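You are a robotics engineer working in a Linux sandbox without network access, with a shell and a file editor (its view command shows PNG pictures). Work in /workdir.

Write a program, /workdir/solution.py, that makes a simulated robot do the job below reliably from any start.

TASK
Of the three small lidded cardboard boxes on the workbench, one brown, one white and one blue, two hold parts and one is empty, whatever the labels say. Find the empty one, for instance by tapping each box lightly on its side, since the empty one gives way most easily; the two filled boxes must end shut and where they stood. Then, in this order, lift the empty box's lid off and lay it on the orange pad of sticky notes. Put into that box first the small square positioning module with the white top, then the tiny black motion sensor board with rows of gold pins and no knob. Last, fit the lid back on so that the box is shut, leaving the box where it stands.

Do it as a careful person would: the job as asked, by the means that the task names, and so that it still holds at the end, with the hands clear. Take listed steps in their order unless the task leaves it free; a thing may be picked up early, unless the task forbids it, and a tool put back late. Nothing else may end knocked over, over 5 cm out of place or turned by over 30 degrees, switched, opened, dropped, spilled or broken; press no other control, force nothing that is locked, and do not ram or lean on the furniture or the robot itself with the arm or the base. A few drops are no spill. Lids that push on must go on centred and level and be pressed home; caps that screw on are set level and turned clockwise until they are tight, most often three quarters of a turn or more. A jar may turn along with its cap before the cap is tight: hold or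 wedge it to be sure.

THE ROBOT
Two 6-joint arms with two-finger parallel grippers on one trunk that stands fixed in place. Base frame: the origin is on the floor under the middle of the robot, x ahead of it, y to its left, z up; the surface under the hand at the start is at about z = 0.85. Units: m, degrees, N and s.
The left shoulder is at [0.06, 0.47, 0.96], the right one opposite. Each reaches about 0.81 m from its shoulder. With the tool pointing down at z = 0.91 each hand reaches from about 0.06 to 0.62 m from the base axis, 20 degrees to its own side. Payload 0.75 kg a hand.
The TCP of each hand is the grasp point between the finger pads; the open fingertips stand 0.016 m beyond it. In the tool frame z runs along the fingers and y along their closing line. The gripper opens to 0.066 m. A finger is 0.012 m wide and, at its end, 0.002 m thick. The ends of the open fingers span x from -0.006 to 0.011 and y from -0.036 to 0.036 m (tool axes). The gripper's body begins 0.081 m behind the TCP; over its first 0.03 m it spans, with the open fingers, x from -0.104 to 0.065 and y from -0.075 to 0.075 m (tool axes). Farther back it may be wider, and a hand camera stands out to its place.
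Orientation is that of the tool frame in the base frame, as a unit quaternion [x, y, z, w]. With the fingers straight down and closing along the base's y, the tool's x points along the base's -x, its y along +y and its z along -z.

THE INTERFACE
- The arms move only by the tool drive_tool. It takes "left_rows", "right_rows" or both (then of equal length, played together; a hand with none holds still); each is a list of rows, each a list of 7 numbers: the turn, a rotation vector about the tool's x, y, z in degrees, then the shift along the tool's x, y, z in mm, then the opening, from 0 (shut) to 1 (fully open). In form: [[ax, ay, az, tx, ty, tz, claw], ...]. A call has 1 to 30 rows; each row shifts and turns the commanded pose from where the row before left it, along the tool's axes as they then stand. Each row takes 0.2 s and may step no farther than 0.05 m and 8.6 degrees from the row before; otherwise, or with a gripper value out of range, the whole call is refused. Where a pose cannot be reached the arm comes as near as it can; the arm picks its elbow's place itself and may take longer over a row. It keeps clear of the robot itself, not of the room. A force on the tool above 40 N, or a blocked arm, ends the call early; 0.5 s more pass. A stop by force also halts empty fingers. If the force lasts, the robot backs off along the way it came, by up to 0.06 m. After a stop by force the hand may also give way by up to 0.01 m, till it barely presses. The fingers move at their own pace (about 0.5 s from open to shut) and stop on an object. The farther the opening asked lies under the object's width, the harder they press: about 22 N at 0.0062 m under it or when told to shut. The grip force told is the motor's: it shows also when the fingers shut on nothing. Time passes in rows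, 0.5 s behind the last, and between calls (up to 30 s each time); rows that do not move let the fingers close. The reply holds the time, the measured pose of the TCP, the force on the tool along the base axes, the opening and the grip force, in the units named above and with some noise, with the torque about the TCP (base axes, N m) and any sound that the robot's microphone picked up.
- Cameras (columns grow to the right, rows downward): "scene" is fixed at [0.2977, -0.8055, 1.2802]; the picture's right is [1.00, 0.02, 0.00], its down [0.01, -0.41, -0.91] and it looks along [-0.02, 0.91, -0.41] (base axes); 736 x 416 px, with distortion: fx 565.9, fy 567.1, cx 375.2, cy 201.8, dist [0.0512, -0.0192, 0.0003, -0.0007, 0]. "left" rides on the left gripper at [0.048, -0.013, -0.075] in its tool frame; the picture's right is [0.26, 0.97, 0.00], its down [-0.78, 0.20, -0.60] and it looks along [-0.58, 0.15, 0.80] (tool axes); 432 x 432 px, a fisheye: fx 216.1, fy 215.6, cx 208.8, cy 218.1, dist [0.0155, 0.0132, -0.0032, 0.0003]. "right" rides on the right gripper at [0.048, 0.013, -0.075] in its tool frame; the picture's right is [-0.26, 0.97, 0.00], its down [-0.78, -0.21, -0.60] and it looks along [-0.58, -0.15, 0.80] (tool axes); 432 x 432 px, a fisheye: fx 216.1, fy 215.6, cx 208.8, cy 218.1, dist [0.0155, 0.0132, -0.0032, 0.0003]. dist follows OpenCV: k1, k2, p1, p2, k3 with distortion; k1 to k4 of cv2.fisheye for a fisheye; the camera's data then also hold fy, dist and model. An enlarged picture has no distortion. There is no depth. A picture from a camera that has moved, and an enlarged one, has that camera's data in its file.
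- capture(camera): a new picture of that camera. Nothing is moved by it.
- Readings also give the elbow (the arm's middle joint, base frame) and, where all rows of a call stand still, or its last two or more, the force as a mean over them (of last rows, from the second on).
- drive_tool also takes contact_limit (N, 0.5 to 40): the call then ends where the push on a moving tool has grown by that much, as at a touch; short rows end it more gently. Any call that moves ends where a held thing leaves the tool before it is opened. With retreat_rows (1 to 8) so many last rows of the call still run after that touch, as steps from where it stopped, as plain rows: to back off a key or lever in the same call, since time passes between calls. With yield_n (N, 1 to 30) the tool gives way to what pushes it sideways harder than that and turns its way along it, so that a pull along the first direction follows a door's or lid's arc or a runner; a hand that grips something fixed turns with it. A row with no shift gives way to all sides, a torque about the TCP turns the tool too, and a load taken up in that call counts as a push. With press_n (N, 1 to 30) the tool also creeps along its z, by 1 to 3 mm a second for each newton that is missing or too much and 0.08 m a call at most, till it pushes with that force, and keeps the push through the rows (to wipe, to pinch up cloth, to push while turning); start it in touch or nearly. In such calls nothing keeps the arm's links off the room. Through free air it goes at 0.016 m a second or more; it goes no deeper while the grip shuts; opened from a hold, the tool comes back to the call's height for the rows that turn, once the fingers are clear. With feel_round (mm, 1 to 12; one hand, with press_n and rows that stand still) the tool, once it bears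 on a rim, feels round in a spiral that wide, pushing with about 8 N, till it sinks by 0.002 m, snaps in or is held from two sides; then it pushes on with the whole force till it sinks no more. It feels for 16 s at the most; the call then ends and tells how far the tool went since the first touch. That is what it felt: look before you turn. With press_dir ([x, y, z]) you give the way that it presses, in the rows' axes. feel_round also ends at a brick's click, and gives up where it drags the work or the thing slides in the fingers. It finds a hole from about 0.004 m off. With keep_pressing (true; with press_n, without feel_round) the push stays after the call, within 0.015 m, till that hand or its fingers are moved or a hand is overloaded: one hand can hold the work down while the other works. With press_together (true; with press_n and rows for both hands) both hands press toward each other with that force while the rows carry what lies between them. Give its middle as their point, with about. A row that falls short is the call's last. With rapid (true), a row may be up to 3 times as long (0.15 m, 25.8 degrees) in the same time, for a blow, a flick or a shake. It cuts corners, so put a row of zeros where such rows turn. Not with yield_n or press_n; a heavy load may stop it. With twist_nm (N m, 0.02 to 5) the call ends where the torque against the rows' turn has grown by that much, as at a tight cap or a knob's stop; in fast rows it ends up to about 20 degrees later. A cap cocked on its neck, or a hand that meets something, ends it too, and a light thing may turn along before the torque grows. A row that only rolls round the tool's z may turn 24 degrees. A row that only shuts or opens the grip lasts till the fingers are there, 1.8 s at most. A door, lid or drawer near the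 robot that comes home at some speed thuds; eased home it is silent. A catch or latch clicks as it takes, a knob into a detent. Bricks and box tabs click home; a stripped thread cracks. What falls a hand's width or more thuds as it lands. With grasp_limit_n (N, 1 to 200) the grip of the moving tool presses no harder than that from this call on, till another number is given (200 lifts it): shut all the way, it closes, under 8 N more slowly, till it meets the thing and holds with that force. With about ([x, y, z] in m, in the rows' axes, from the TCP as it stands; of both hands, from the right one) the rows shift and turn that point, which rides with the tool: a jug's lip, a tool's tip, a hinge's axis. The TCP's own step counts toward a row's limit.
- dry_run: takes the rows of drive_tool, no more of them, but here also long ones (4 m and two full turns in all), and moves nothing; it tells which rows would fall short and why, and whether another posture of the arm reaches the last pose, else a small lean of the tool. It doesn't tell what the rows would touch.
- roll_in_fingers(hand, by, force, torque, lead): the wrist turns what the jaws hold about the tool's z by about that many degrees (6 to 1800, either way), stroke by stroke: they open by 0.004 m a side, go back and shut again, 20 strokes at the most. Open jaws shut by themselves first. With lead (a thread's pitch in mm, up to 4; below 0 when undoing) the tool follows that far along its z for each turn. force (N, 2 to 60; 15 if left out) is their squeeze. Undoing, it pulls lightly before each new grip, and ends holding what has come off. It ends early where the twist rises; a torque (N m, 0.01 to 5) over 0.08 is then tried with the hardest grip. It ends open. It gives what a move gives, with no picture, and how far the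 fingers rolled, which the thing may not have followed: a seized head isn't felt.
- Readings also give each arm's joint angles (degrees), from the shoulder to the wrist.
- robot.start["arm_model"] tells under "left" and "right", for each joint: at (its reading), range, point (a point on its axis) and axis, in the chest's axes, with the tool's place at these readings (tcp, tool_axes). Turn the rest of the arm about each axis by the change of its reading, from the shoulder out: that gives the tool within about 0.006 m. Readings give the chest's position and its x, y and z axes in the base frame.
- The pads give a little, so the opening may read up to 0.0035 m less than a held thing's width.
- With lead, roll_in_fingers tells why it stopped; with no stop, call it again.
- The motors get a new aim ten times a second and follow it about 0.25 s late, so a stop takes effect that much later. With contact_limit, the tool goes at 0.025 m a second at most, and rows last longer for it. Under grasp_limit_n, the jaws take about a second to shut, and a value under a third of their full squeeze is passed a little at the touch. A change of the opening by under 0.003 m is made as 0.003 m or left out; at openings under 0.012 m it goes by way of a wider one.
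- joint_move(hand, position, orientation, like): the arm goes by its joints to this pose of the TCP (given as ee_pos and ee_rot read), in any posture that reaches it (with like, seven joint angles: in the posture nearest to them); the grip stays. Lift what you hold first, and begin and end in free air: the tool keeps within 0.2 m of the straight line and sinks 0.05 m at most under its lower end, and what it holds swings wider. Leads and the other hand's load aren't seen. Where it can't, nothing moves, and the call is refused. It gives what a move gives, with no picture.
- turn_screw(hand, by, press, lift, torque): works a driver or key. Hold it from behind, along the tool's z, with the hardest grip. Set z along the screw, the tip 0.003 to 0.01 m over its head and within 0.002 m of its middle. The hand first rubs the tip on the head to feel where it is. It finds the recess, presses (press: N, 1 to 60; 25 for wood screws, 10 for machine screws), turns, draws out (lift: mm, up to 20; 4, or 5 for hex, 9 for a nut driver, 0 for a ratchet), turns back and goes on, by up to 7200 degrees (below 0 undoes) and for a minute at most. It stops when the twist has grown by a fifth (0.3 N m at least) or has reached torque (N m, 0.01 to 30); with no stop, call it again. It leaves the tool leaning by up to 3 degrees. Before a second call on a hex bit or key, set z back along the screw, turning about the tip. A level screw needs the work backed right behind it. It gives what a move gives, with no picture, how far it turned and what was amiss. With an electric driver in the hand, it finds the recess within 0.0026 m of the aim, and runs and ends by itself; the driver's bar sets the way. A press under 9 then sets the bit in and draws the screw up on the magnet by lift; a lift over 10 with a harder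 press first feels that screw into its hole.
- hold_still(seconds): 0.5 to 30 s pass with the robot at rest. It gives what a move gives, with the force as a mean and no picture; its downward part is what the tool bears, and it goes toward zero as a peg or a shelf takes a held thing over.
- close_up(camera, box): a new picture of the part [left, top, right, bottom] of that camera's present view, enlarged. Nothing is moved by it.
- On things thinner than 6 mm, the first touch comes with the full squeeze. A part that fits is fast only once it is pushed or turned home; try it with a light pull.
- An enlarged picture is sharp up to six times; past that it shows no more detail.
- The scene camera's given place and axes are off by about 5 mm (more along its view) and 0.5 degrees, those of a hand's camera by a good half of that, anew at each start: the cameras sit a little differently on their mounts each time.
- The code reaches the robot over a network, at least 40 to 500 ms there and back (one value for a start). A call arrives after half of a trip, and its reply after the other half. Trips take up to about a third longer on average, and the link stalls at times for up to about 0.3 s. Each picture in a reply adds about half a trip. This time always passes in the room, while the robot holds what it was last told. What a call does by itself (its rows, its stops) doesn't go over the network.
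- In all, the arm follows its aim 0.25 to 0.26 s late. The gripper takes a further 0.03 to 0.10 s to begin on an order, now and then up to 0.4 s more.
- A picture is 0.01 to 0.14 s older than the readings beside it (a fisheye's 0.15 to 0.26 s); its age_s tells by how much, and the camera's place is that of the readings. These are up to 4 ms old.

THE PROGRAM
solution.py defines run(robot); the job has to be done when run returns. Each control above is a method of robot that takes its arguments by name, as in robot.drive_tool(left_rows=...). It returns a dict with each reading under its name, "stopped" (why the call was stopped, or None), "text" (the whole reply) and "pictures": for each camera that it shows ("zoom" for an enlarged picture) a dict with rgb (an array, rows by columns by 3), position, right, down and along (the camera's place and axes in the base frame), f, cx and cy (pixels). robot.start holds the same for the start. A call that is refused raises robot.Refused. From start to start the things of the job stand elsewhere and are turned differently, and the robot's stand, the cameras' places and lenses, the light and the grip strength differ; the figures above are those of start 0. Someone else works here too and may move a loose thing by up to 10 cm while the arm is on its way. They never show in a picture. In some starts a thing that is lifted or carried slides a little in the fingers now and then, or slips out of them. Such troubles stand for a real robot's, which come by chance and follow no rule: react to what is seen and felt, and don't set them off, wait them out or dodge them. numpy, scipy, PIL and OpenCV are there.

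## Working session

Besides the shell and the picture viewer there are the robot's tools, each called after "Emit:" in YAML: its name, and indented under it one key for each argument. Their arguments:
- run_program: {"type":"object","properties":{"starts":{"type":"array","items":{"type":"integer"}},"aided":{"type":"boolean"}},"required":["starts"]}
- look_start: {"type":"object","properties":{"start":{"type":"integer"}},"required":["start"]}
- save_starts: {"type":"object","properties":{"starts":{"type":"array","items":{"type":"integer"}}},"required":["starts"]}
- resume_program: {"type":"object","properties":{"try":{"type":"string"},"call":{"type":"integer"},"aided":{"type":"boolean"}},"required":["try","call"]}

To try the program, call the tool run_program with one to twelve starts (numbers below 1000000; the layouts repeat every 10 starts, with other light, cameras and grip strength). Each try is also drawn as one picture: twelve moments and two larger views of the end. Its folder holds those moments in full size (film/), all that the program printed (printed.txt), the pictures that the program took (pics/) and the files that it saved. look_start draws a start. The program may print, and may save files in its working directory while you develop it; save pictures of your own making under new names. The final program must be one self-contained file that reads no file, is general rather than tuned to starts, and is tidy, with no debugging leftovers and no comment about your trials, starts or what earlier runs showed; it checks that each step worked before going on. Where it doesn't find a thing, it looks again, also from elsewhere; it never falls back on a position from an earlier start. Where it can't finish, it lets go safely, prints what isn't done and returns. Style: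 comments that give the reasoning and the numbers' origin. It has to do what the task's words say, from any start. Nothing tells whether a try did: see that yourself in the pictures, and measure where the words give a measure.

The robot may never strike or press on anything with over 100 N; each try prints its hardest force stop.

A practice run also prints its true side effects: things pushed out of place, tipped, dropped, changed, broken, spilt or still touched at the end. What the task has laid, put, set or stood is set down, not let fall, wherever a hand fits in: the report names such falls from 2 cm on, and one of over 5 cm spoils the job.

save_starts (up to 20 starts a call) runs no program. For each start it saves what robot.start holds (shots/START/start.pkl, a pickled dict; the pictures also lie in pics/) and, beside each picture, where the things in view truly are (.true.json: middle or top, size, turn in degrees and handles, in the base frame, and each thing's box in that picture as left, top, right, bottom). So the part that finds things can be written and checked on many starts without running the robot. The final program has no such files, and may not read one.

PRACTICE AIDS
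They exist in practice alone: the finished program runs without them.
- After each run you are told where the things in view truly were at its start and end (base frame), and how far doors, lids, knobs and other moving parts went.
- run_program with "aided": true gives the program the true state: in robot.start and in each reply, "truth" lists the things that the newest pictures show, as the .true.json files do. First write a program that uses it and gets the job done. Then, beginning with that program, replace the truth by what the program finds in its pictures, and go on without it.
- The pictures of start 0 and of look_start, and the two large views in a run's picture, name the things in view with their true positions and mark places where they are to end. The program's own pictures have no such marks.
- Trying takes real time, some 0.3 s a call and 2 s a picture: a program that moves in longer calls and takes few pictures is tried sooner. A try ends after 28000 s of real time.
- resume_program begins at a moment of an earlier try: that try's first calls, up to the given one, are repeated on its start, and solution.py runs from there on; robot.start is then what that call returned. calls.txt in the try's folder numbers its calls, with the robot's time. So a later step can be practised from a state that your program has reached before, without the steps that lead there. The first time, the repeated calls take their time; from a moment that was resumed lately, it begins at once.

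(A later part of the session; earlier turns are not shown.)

Emit:
run_program:
  starts: [272,273,274,275,276,277,278,279,280,281]

```text
start 272: the program ran to its end; ended at 578 s after 397 calls; force stops 0; side effects: none; picture: runs/079_start272/film.png
truly, at the start (base frame, m): box lid middle [0.38, -0.039, 0.869], turned -90.0 degrees; sticky notes middle [0.312, -0.309, 0.855], turned 141.0 degrees; positioning module middle [0.434, -0.06, 0.853], turned 85.0 degrees; parts box middle [0.38, -0.039, 0.861], turned -90.0 degrees; motion sensor board middle [0.426, -0.271, 0.856], turned 142.0 degrees; box lid middle [0.25, -0.039, 0.869], turned -90.0 degrees; parts box middle [0.25, -0.039, 0.861], turned -90.0 degrees; box lid middle [0.28, 0.121, 0.869], turned -90.0 degrees; parts box middle [0.28, 0.121, 0.861], turned -90.0 degrees; encoder knob middle [0.509, 0.019, 0.875], turned to 0.0 degrees (shut 0.0, open 360.0); black lead middle [0.499, -0.033, 0.864]; rotary encoder middle [0.513, 0.019, 0.859], turned -87.0 degrees; display module middle [0.513, 0.066, 0.854], turned -88.0 degrees; charger board middle [0.516, 0.04, 0.854], turned -89.0 degrees; red lead middle [0.503, 0.145, 0.865]; servo plug middle [0.573, -0.186, 0.853], turned 0.0 degrees
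truly, at the end (base frame, m): box lid middle [0.379, -0.039, 0.869], turned -91.0 degrees; sticky notes middle [0.312, -0.309, 0.855], turned 141.0 degrees; parts box middle [0.38, -0.038, 0.861], turned -91.0 degrees; motion sensor board middle [0.38, -0.054, 0.858], turned 179.0 degrees; probe lead middle [0.542, 0.524, 0.857]; brass tip cleaner middle [0.56, -0.51, 0.863], turned -90.0 degrees; solder wire middle [0.538, -0.602, 0.876]; iron cord middle [0.552, -0.582, 0.857]; solder spool middle [0.57, -0.605, 0.888], turned to -0.0 degrees (shut 0.0, open 360.0); box lid middle [0.28, 0.121, 0.869], turned -90.0 degrees; soldering iron middle [0.629, -0.425, 0.891], turned 0.0 degrees; parts box middle [0.28, 0.121, 0.861], turned -90.0 degrees; solder reel stand middle [0.57, -0.605, 0.874], turned -90.0 degrees; probe lead middle [0.61, 0.495, 0.86]; test probe middle [0.615, 0.365, 0.857], turned -90.0 degrees; red lead middle [0.503, 0.145, 0.865]
truly, parts that move: encoder knob turns from 0 (shut) to 360 (open) degrees: 0 at the start, 0 to 0 on the way, 0 at the end; servo tester switch turns from -12 (shut) to 12 (open) degrees: -12 at the start, -12 to -12 on the way, -12 at the end; servo tester dial turns from -90 (shut) to 90 (open) degrees: 0 at the start, 0 to 0 on the way, 0 at the end; meter dial turns from -60 (shut) to 60 (open) degrees: -60 at the start, -60 to -60 on the way, -60 at the end; solder spool turns from 0 (shut) to 360 (open) degrees: -0 at the start, -0 to -0 on the way, -0 at the end
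The white box is empty.
Trouble: the right arm was stopped: stopped in row 7 (right hand): the held thing left the tool; the commanded pose is now the measured one.
Trouble: the motion sensor board is not where it was expected.
Done: both parts are in the white box, and all three boxes are shut.

start 273: the program ran to its end; ended at 645 s after 367 calls; force stops 0; side effects: none; picture: runs/079_start273/film.png
truly, at the start (base frame, m): box lid middle [0.38, 0.044, 0.869], turned -90.0 degrees; sticky notes middle [0.256, -0.132, 0.855], turned -22.0 degrees; positioning module middle [0.328, 0.102, 0.853], turned 42.0 degrees; parts box middle [0.38, 0.044, 0.861], turned -90.0 degrees; motion sensor board middle [0.392, -0.116, 0.856], turned -65.0 degrees; box lid middle [0.28, 0.204, 0.869], turned -90.0 degrees; parts box middle [0.28, 0.204, 0.861], turned -90.0 degrees; box lid middle [0.25, 0.044, 0.869], turned -90.0 degrees; black lead middle [0.499, -0.083, 0.864]; parts box middle [0.25, 0.044, 0.861], turned -90.0 degrees; encoder knob middle [0.509, -0.031, 0.875], turned to 0.0 degrees (shut 0.0, open 360.0); rotary encoder middle [0.513, -0.031, 0.859], turned -87.0 degrees; red lead middle [0.503, 0.095, 0.865]; charger board middle [0.516, -0.01, 0.854], turned -89.0 degrees; servo lead middle [0.561, -0.118, 0.856]; display module middle [0.513, 0.016, 0.854], turned -88.0 degrees
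truly, at the end (base frame, m): box lid middle [0.378, 0.045, 0.869], turned -92.0 degrees; sticky notes middle [0.256, -0.132, 0.855], turned -22.0 degrees; positioning module middle [0.375, 0.054, 0.855], turned -92.0 degrees; parts box middle [0.378, 0.044, 0.861], turned -92.0 degrees; motion sensor board middle [0.38, 0.028, 0.858], turned 2.0 degrees; box lid middle [0.28, 0.204, 0.869], turned -90.0 degrees; parts box middle [0.28, 0.204, 0.861], turned -90.0 degrees; probe lead middle [0.542, 0.474, 0.857]; brass tip cleaner middle [0.56, -0.56, 0.863], turned -90.0 degrees; solder wire middle [0.538, -0.652, 0.876]; soldering iron middle [0.629, -0.475, 0.891], turned 0.0 degrees; iron cord middle [0.551, -0.632, 0.857]; solder spool middle [0.57, -0.655, 0.888], turned to -0.0 degrees (shut 0.0, open 360.0); solder reel stand middle [0.57, -0.655, 0.874], turned -90.0 degrees; header board middle [0.63, -0.345, 0.858], turned -90.0 degrees; iron rest middle [0.657, -0.475, 0.876], turned -90.0 degrees
truly, parts that move: encoder knob turns from 0 (shut) to 360 (open) degrees: 0 at the start, 0 to 0 on the way, 0 at the end; solder spool turns from 0 (shut) to 360 (open) degrees: -0 at the start, -0 to -0 on the way, -0 at the end; plus contact spring slides from 0 (shut) to 2 (open) mm: -0 at the start, -0 to -0 on the way, -0 at the end
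The white box is empty.
Trouble: the left arm was stopped: stopped in row 12 (left hand): the held thing left the tool; the commanded pose is now the measured one.
Done: both parts are in the white box, and all three boxes are shut.

start 274: the program ran to its end; ended at 458 s after 299 calls; force stops 0; side effects: none; picture: runs/079_start274/film.png
truly, at the start (base frame, m): 
truly, at the end (base frame, m): box lid middle [0.378, 0.115, 0.869], turned -90.0 degrees; sticky notes middle [0.315, -0.007, 0.855], turned -66.0 degrees; positioning module middle [0.38, 0.103, 0.855], turned 178.0 degrees; parts box middle [0.379, 0.114, 0.861], turned -90.0 degrees; motion sensor board middle [0.378, 0.128, 0.858], turned -90.0 degrees; box lid middle [0.28, 0.271, 0.869], turned -90.0 degrees; parts box middle [0.28, 0.271, 0.861], turned -90.0 degrees; probe lead middle [0.542, 0.424, 0.857]; brass tip cleaner middle [0.56, -0.61, 0.863], turned -90.0 degrees; soldering iron middle [0.629, -0.525, 0.891], turned 0.0 degrees; probe lead middle [0.61, 0.395, 0.86]; box lid middle [0.25, 0.111, 0.869], turned -90.0 degrees; parts box middle [0.25, 0.111, 0.861], turned -90.0 degrees; header board middle [0.63, -0.395, 0.858], turned -90.0 degrees; iron cord middle [0.552, -0.682, 0.857]; solder spool middle [0.57, -0.705, 0.888], turned to -0.0 degrees (shut 0.0, open 360.0)
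truly, parts that move: solder spool turns from 0 (shut) to 360 (open) degrees: -0 at the start, -0 to -0 on the way, -0 at the end; encoder knob turns from 0 (shut) to 360 (open) degrees: 0 at the start, 0 to 0 on the way, 0 at the end
The white box is empty.
Trouble: the left arm was stopped: stopped in row 7 (left hand): the held thing left the tool; the commanded pose is now the measured one.
Done: both parts are in the white box, and all three boxes are shut.

start 275: the program ran to its end; ended at 1157 s after 609 calls; force stops 0; side effects: parts box was pushed out of place; parts box lid was pushed out of place; picture: runs/079_start275/film.png
truly, at the start (base frame, m): 
truly, at the end (base frame, m): box lid middle [0.325, -0.002, 0.866], turned -105.0 degrees; sticky notes middle [0.239, -0.156, 0.855], turned -21.0 degrees; positioning module middle [0.379, -0.072, 0.855], turned 90.0 degrees; parts box middle [0.38, -0.055, 0.861], turned -90.0 degrees; motion sensor board middle [0.378, -0.042, 0.858], turned -90.0 degrees; probe lead middle [0.542, 0.524, 0.857]; brass tip cleaner middle [0.56, -0.51, 0.863], turned -90.0 degrees; iron cord middle [0.551, -0.582, 0.857]; solder spool middle [0.57, -0.605, 0.888], turned to -0.0 degrees (shut 0.0, open 360.0); soldering iron middle [0.629, -0.425, 0.891], turned 0.0 degrees; solder reel stand middle [0.57, -0.605, 0.874], turned -90.0 degrees; probe lead middle [0.61, 0.495, 0.86]; box lid middle [0.279, 0.11, 0.869], turned -93.0 degrees; test probe middle [0.615, 0.365, 0.857], turned -90.0 degrees; parts box middle [0.279, 0.109, 0.861], turned -93.0 degrees; red lead middle [0.503, 0.145, 0.865]
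truly, parts that move: solder spool turns from 0 (shut) to 360 (open) degrees: -0 at the start, -0 to -0 on the way, -0 at the end; encoder knob turns from 0 (shut) to 360 (open) degrees: 0 at the start, 0 to 0 on the way, 0 at the end; servo tester switch turns from -12 (shut) to 12 (open) degrees: -12 at the start, -12 to -12 on the way, -12 at the end; servo tester dial turns from -90 (shut) to 90 (open) degrees: 0 at the start, 0 to 0 on the way, 0 at the end; meter dial turns from -60 (shut) to 60 (open) degrees: -60 at the start, -60 to -60 on the way, -60 at the end
The white box is empty.
Trouble: the positioning module is not where it was expected.
Trouble: the right arm was stopped: stopped in row 10 (right hand): the held thing left the tool; the commanded pose is now the measured one.
Trouble: the fingers had no room at the white lid, so it was pushed along.
Trouble: the fingers had no room at the white lid, so it was pushed along.
Trouble: the left hand stays 19 mm off its aim.
Trouble: the left hand stays 19 mm off its aim.
Trouble: the left hand stays 19 mm off its aim.
Trouble: the fingers had no room at the white lid, so it was pushed along.
Trouble: the left hand stays 19 mm off its aim.
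Trouble: the left hand stays 19 mm off its aim.
Trouble: the left hand stays 19 mm off its aim.
Trouble: the left hand stays 19 mm off its aim.
Trouble: the left hand stays 19 mm off its aim.
Giving up (no success in 12 tries). Not done: fit the lid back on; see that the filled boxes are still shut.

start 276: the program ran to its end; ended at 412 s after 280 calls; force stops 0; side effects: none; picture: runs/079_start276/film.png
truly, at the start (base frame, m): box lid middle [0.38, 0.191, 0.869], turned -90.0 degrees; sticky notes middle [0.305, 0.008, 0.855], turned -172.0 degrees; positioning module middle [0.421, 0.283, 0.853], turned -79.0 degrees; parts box middle [0.38, 0.191, 0.861], turned -90.0 degrees; motion sensor board middle [0.407, 0.111, 0.856], turned 137.0 degrees; box lid middle [0.28, 0.351, 0.869], turned -90.0 degrees; parts box middle [0.28, 0.351, 0.861], turned -90.0 degrees; box lid middle [0.25, 0.191, 0.869], turned -90.0 degrees; parts box middle [0.25, 0.191, 0.861], turned -90.0 degrees; encoder knob middle [0.509, -0.031, 0.875], turned to 0.0 degrees (shut 0.0, open 360.0); black lead middle [0.499, -0.083, 0.864]; rotary encoder middle [0.513, -0.031, 0.859], turned -87.0 degrees; display module middle [0.513, 0.016, 0.854], turned -88.0 degrees; red lead middle [0.503, 0.095, 0.865]; charger board middle [0.516, -0.01, 0.854], turned -89.0 degrees; probe lead middle [0.542, 0.474, 0.857]
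truly, at the end (base frame, m): box lid middle [0.38, 0.19, 0.869], turned -90.0 degrees; sticky notes middle [0.305, 0.008, 0.855], turned -172.0 degrees; positioning module middle [0.378, 0.2, 0.855], turned -91.0 degrees; parts box middle [0.381, 0.19, 0.861], turned -90.0 degrees; motion sensor board middle [0.382, 0.177, 0.858], turned 89.0 degrees; box lid middle [0.28, 0.351, 0.869], turned -90.0 degrees; parts box middle [0.28, 0.351, 0.861], turned -90.0 degrees; box lid middle [0.25, 0.191, 0.869], turned -90.0 degrees; parts box middle [0.25, 0.191, 0.861], turned -90.0 degrees; probe lead middle [0.542, 0.474, 0.857]; brass tip cleaner middle [0.56, -0.56, 0.863], turned -90.0 degrees; soldering iron middle [0.629, -0.475, 0.891], turned 0.0 degrees; iron cord middle [0.551, -0.632, 0.857]; probe lead middle [0.61, 0.445, 0.86]; solder spool middle [0.57, -0.655, 0.888], turned to -0.0 degrees (shut 0.0, open 360.0); solder reel stand middle [0.57, -0.655, 0.874], turned -90.0 degrees
truly, parts that move: encoder knob turns from 0 (shut) to 360 (open) degrees: 0 at the start, 0 to 0 on the way, 0 at the end; solder spool turns from 0 (shut) to 360 (open) degrees: -0 at the start, -0 to -0 on the way, -0 at the end
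The white box is empty.
Done: both parts are in the white box, and all three boxes are shut.

start 277: the program ran to its end; ended at 591 s after 361 calls; force stops 0; side effects: none; picture: runs/079_start277/film.png
truly, at the start (base frame, m): box lid middle [0.38, 0.237, 0.869], turned -90.0 degrees; sticky notes middle [0.238, -0.037, 0.855], turned -9.0 degrees; positioning module middle [0.447, 0.289, 0.853], turned 129.0 degrees; parts box middle [0.38, 0.237, 0.861], turned -90.0 degrees; motion sensor board middle [0.431, 0.107, 0.856], turned -39.0 degrees; brass tip cleaner middle [0.56, -0.51, 0.863], turned -90.0 degrees; solder wire middle [0.538, -0.602, 0.876]; iron cord middle [0.552, -0.582, 0.857]; box lid middle [0.28, 0.397, 0.869], turned -90.0 degrees; solder spool middle [0.57, -0.605, 0.888], turned to -0.0 degrees (shut 0.0, open 360.0); soldering iron middle [0.629, -0.425, 0.891], turned 0.0 degrees; parts box middle [0.28, 0.397, 0.861], turned -90.0 degrees; solder reel stand middle [0.57, -0.605, 0.874], turned -90.0 degrees; iron rest middle [0.657, -0.425, 0.876], turned -90.0 degrees; box lid middle [0.25, 0.237, 0.869], turned -90.0 degrees; parts box middle [0.25, 0.237, 0.861], turned -90.0 degrees
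truly, at the end (base frame, m): box lid middle [0.381, 0.236, 0.869], turned -90.0 degrees; sticky notes middle [0.238, -0.037, 0.855], turned -9.0 degrees; positioning module middle [0.38, 0.246, 0.855], turned 91.0 degrees; parts box middle [0.381, 0.236, 0.861], turned -90.0 degrees; motion sensor board middle [0.38, 0.222, 0.858], turned -89.0 degrees; box lid middle [0.28, 0.397, 0.869], turned -90.0 degrees; parts box middle [0.28, 0.397, 0.861], turned -90.0 degrees; box lid middle [0.25, 0.237, 0.869], turned -90.0 degrees; parts box middle [0.25, 0.237, 0.861], turned -90.0 degrees; probe lead middle [0.542, 0.524, 0.857]; brass tip cleaner middle [0.56, -0.51, 0.863], turned -90.0 degrees; solder wire middle [0.538, -0.602, 0.876]; iron cord middle [0.552, -0.582, 0.857]; solder spool middle [0.57, -0.605, 0.888], turned to -0.0 degrees (shut 0.0, open 360.0); soldering iron middle [0.629, -0.425, 0.891], turned 0.0 degrees; solder reel stand middle [0.57, -0.605, 0.874], turned -90.0 degrees
truly, parts that move: solder spool turns from 0 (shut) to 360 (open) degrees: -0 at the start, -0 to -0 on the way, -0 at the end; servo tester switch turns from -12 (shut) to 12 (open) degrees: -12 at the start, -12 to -12 on the way, -12 at the end; servo tester dial turns from -90 (shut) to 90 (open) degrees: 0 at the start, 0 to 0 on the way, 0 at the end; encoder knob turns from 0 (shut) to 360 (open) degrees: 0 at the start, 0 to 0 on the way, 0 at the end
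Trouble: the left arm was stopped: stopped in row 8 (left hand): the held thing left the tool; the commanded pose is now the measured one.
Trouble: the fingers had no room at the white lid, so it was pushed along.
The white box is empty.
Done: both parts are in the white box, and all three boxes are shut.

start 278: the program ran to its end; ended at 427 s after 282 calls; force stops 0; side effects: none; picture: runs/079_start278/film.png
truly, at the start (base frame, m): box lid middle [0.38, 0.195, 0.869], turned -90.0 degrees; sticky notes middle [0.293, 0.091, 0.855], turned -40.0 degrees; positioning module middle [0.418, 0.274, 0.853], turned 63.0 degrees; parts box middle [0.38, 0.195, 0.861], turned -90.0 degrees; motion sensor board middle [0.433, 0.158, 0.856], turned -56.0 degrees; brass tip cleaner middle [0.56, -0.56, 0.863], turned -90.0 degrees; soldering iron middle [0.629, -0.475, 0.891], turned 0.0 degrees; iron cord middle [0.552, -0.632, 0.857]; solder spool middle [0.57, -0.655, 0.888], turned to -0.0 degrees (shut 0.0, open 360.0); box lid middle [0.28, 0.355, 0.869], turned -90.0 degrees; solder reel stand middle [0.57, -0.655, 0.874], turned -90.0 degrees; header board middle [0.63, -0.345, 0.858], turned -90.0 degrees; iron rest middle [0.657, -0.475, 0.876], turned -90.0 degrees; parts box middle [0.28, 0.355, 0.861], turned -90.0 degrees; box lid middle [0.25, 0.195, 0.869], turned -90.0 degrees; parts box middle [0.25, 0.195, 0.861], turned -90.0 degrees
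truly, at the end (base frame, m): box lid middle [0.381, 0.196, 0.869], turned -89.0 degrees; sticky notes middle [0.293, 0.091, 0.855], turned -40.0 degrees; positioning module middle [0.376, 0.206, 0.855], turned 89.0 degrees; parts box middle [0.381, 0.195, 0.861], turned -89.0 degrees; motion sensor board middle [0.38, 0.184, 0.858], turned -91.0 degrees; box lid middle [0.28, 0.355, 0.869], turned -90.0 degrees; parts box middle [0.28, 0.355, 0.861], turned -90.0 degrees; box lid middle [0.25, 0.195, 0.869], turned -90.0 degrees; parts box middle [0.25, 0.195, 0.861], turned -90.0 degrees; probe lead middle [0.542, 0.474, 0.857]; brass tip cleaner middle [0.56, -0.56, 0.863], turned -90.0 degrees; soldering iron middle [0.629, -0.475, 0.891], turned 0.0 degrees; iron cord middle [0.552, -0.632, 0.857]; probe lead middle [0.61, 0.445, 0.86]; solder spool middle [0.57, -0.655, 0.888], turned to -0.0 degrees (shut 0.0, open 360.0); solder reel stand middle [0.57, -0.655, 0.874], turned -90.0 degrees
truly, parts that move: solder spool turns from 0 (shut) to 360 (open) degrees: -0 at the start, -0 to -0 on the way, -0 at the end; encoder knob turns from 0 (shut) to 360 (open) degrees: 0 at the start, 0 to 0 on the way, 0 at the end; servo tester switch turns from -12 (shut) to 12 (open) degrees: -12 at the start, -12 to -12 on the way, -12 at the end; servo tester dial turns from -90 (shut) to 90 (open) degrees: 0 at the start, 0 to 0 on the way, 0 at the end
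The white box is empty.
Done: both parts are in the white box, and all three boxes are shut.

start 279: the program ran to its end; ended at 586 s after 352 calls; force stops 0; side effects: none; picture: runs/079_start279/film.png
truly, at the start (base frame, m): box lid middle [0.38, -0.19, 0.869], turned -90.0 degrees; sticky notes middle [0.239, -0.439, 0.855], turned -57.0 degrees; positioning module middle [0.434, -0.073, 0.853], turned 37.0 degrees; parts box middle [0.38, -0.19, 0.861], turned -90.0 degrees; motion sensor board middle [0.351, -0.277, 0.856], turned 148.0 degrees; probe lead middle [0.542, 0.424, 0.857]; box lid middle [0.25, -0.19, 0.869], turned -90.0 degrees; probe lead middle [0.61, 0.395, 0.86]; parts box middle [0.25, -0.19, 0.861], turned -90.0 degrees; meter dial middle [0.69, 0.45, 0.89], turned to -60.0 degrees (shut -60.0, open 60.0); hot plate switch middle [0.641, 0.647, 0.877], turned to -12.0 degrees (shut -12.0, open 12.0); test probe middle [0.615, 0.265, 0.857], turned -90.0 degrees; multimeter middle [0.696, 0.45, 0.873], turned -90.0 degrees; test probe middle [0.665, 0.265, 0.857], turned -90.0 degrees; reflow hot plate middle [0.718, 0.605, 0.883], turned -90.0 degrees; servo plug middle [0.573, -0.286, 0.853], turned 0.0 degrees
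truly, at the end (base frame, m): box lid middle [0.38, -0.189, 0.869], turned -90.0 degrees; sticky notes middle [0.239, -0.439, 0.855], turned -57.0 degrees; parts box middle [0.38, -0.189, 0.861], turned -90.0 degrees; box lid middle [0.25, -0.19, 0.869], turned -90.0 degrees; probe lead middle [0.542, 0.424, 0.857]; parts box middle [0.25, -0.19, 0.861], turned -90.0 degrees; brass tip cleaner middle [0.56, -0.61, 0.863], turned -90.0 degrees; soldering iron middle [0.629, -0.525, 0.891], turned 0.0 degrees; probe lead middle [0.61, 0.395, 0.86]; servo plug middle [0.573, -0.286, 0.853], turned 0.0 degrees; solder wire middle [0.538, -0.702, 0.876]; header board middle [0.63, -0.395, 0.858], turned -90.0 degrees; iron cord middle [0.552, -0.682, 0.857]; solder spool middle [0.57, -0.705, 0.888], turned to -0.0 degrees (shut 0.0, open 360.0); test probe middle [0.615, 0.265, 0.857], turned -90.0 degrees; solder reel stand middle [0.57, -0.705, 0.874], turned -90.0 degrees
truly, parts that move: meter dial turns from -60 (shut) to 60 (open) degrees: -60 at the start, -60 to -60 on the way, -60 at the end; hot plate switch turns from -12 (shut) to 12 (open) degrees: -12 at the start, -12 to -12 on the way, -12 at the end; solder spool turns from 0 (shut) to 360 (open) degrees: -0 at the start, -0 to -0 on the way, -0 at the end; encoder knob turns from 0 (shut) to 360 (open) degrees: 0 at the start, 0 to 0 on the way, 0 at the end; servo tester switch turns from -12 (shut) to 12 (open) degrees: -12 at the start, -12 to -12 on the way, -12 at the end
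The white box is empty.
Trouble: the right arm was stopped: stopped in row 6 (right hand): the held thing left the tool; the commanded pose is now the measured one.
Done: both parts are in the white box, and all three boxes are shut.

start 280: the program ran to its end; ended at 498 s after 311 calls; force stops 0; side effects: none; picture: runs/079_start280/film.png
truly, at the start (base frame, m): box lid middle [0.43, -0.017, 0.869], turned -90.0 degrees; sticky notes middle [0.384, -0.257, 0.855], turned 122.0 degrees; positioning module middle [0.415, 0.071, 0.853], turned 20.0 degrees; parts box middle [0.43, -0.017, 0.861], turned -90.0 degrees; motion sensor board middle [0.426, -0.13, 0.856], turned 70.0 degrees; box lid middle [0.3, -0.017, 0.869], turned -90.0 degrees; parts box middle [0.3, -0.017, 0.861], turned -90.0 degrees; box lid middle [0.33, 0.143, 0.869], turned -90.0 degrees; parts box middle [0.33, 0.143, 0.861], turned -90.0 degrees; encoder knob middle [0.559, 0.019, 0.875], turned to 0.0 degrees (shut 0.0, open 360.0); black lead middle [0.549, -0.033, 0.864]; rotary encoder middle [0.563, 0.019, 0.859], turned -87.0 degrees; protective film middle [0.563, 0.062, 0.86], turned -88.0 degrees; display module middle [0.563, 0.066, 0.854], turned -88.0 degrees; red lead middle [0.553, 0.145, 0.865]; charger board middle [0.566, 0.04, 0.854], turned -89.0 degrees
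truly, at the end (base frame, m): box lid middle [0.427, -0.018, 0.869], turned -90.0 degrees; sticky notes middle [0.384, -0.257, 0.855], turned 122.0 degrees; positioning module middle [0.429, -0.034, 0.855], turned 0.0 degrees; parts box middle [0.428, -0.017, 0.861], turned -90.0 degrees; motion sensor board middle [0.428, 0.0, 0.858], turned 94.0 degrees; box lid middle [0.33, 0.143, 0.869], turned -90.0 degrees; parts box middle [0.33, 0.143, 0.861], turned -90.0 degrees; probe lead middle [0.592, 0.524, 0.857]; solder wire middle [0.588, -0.602, 0.876]; brass tip cleaner middle [0.61, -0.51, 0.863], turned -90.0 degrees; iron cord middle [0.602, -0.582, 0.857]; solder spool middle [0.62, -0.605, 0.888], turned to -0.0 degrees (shut 0.0, open 360.0); soldering iron middle [0.679, -0.425, 0.891], turned 0.0 degrees; solder reel stand middle [0.62, -0.605, 0.874], turned -90.0 degrees; probe lead middle [0.66, 0.495, 0.86]
truly, parts that move: encoder knob turns from 0 (shut) to 360 (open) degrees: 0 at the start, 0 to 0 on the way, 0 at the end; solder spool turns from 0 (shut) to 360 (open) degrees: -0 at the start, -0 to -0 on the way, -0 at the end; servo tester switch turns from -12 (shut) to 12 (open) degrees: -12 at the start, -12 to -12 on the way, -12 at the end; servo tester dial turns from -90 (shut) to 90 (open) degrees: 0 at the start, 0 to 0 on the way, 0 at the end
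The white box is empty.
Done: both parts are in the white box, and all three boxes are shut.

start 281: the program ran to its end; ended at 879 s after 476 calls; force stops 0; side effects: none; picture: runs/079_start281/film.png
truly, at the start (base frame, m): 
truly, at the end (base frame, m): box lid middle [0.381, 0.038, 0.869], turned -91.0 degrees; sticky notes middle [0.293, -0.118, 0.855], turned 144.0 degrees; positioning module middle [0.38, 0.028, 0.855], turned 180.0 degrees; parts box middle [0.381, 0.038, 0.861], turned -91.0 degrees; motion sensor board middle [0.385, 0.054, 0.858], turned 2.0 degrees; box lid middle [0.28, 0.199, 0.869], turned -90.0 degrees; parts box middle [0.28, 0.199, 0.861], turned -90.0 degrees; probe lead middle [0.542, 0.474, 0.857]; brass tip cleaner middle [0.56, -0.56, 0.863], turned -90.0 degrees; soldering iron middle [0.629, -0.475, 0.891], turned 0.0 degrees; iron cord middle [0.551, -0.632, 0.857]; probe lead middle [0.61, 0.445, 0.86]; solder spool middle [0.57, -0.655, 0.888], turned to -0.0 degrees (shut 0.0, open 360.0); solder reel stand middle [0.57, -0.655, 0.874], turned -90.0 degrees; test probe middle [0.615, 0.315, 0.857], turned -90.0 degrees; header board middle [0.63, -0.345, 0.858], turned -90.0 degrees
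truly, parts that move: encoder knob turns from 0 (shut) to 360 (open) degrees: 0 at the start, 0 to 0 on the way, 0 at the end; meter dial turns from -60 (shut) to 60 (open) degrees: -60 at the start, -60 to -60 on the way, -60 at the end; solder spool turns from 0 (shut) to 360 (open) degrees: -0 at the start, -0 to -0 on the way, -0 at the end; plus contact spring slides from 0 (shut) to 2 (open) mm: -0 at the start, -0 to -0 on the way, -0 at the end; servo tester switch turns from -12 (shut) to 12 (open) degrees: -12 at the start, -12 to -12 on the way, -12 at the end; servo tester dial turns from -90 (shut) to 90 (open) degrees: 0 at the start, 0 to 0 on the way, 0 at the end
The white box is empty.
Trouble: the motion sensor board is not where it was expected.
Trouble: the white box is too far to get to in one go.
Done: both parts are in the white box, and all three boxes are shut.
```

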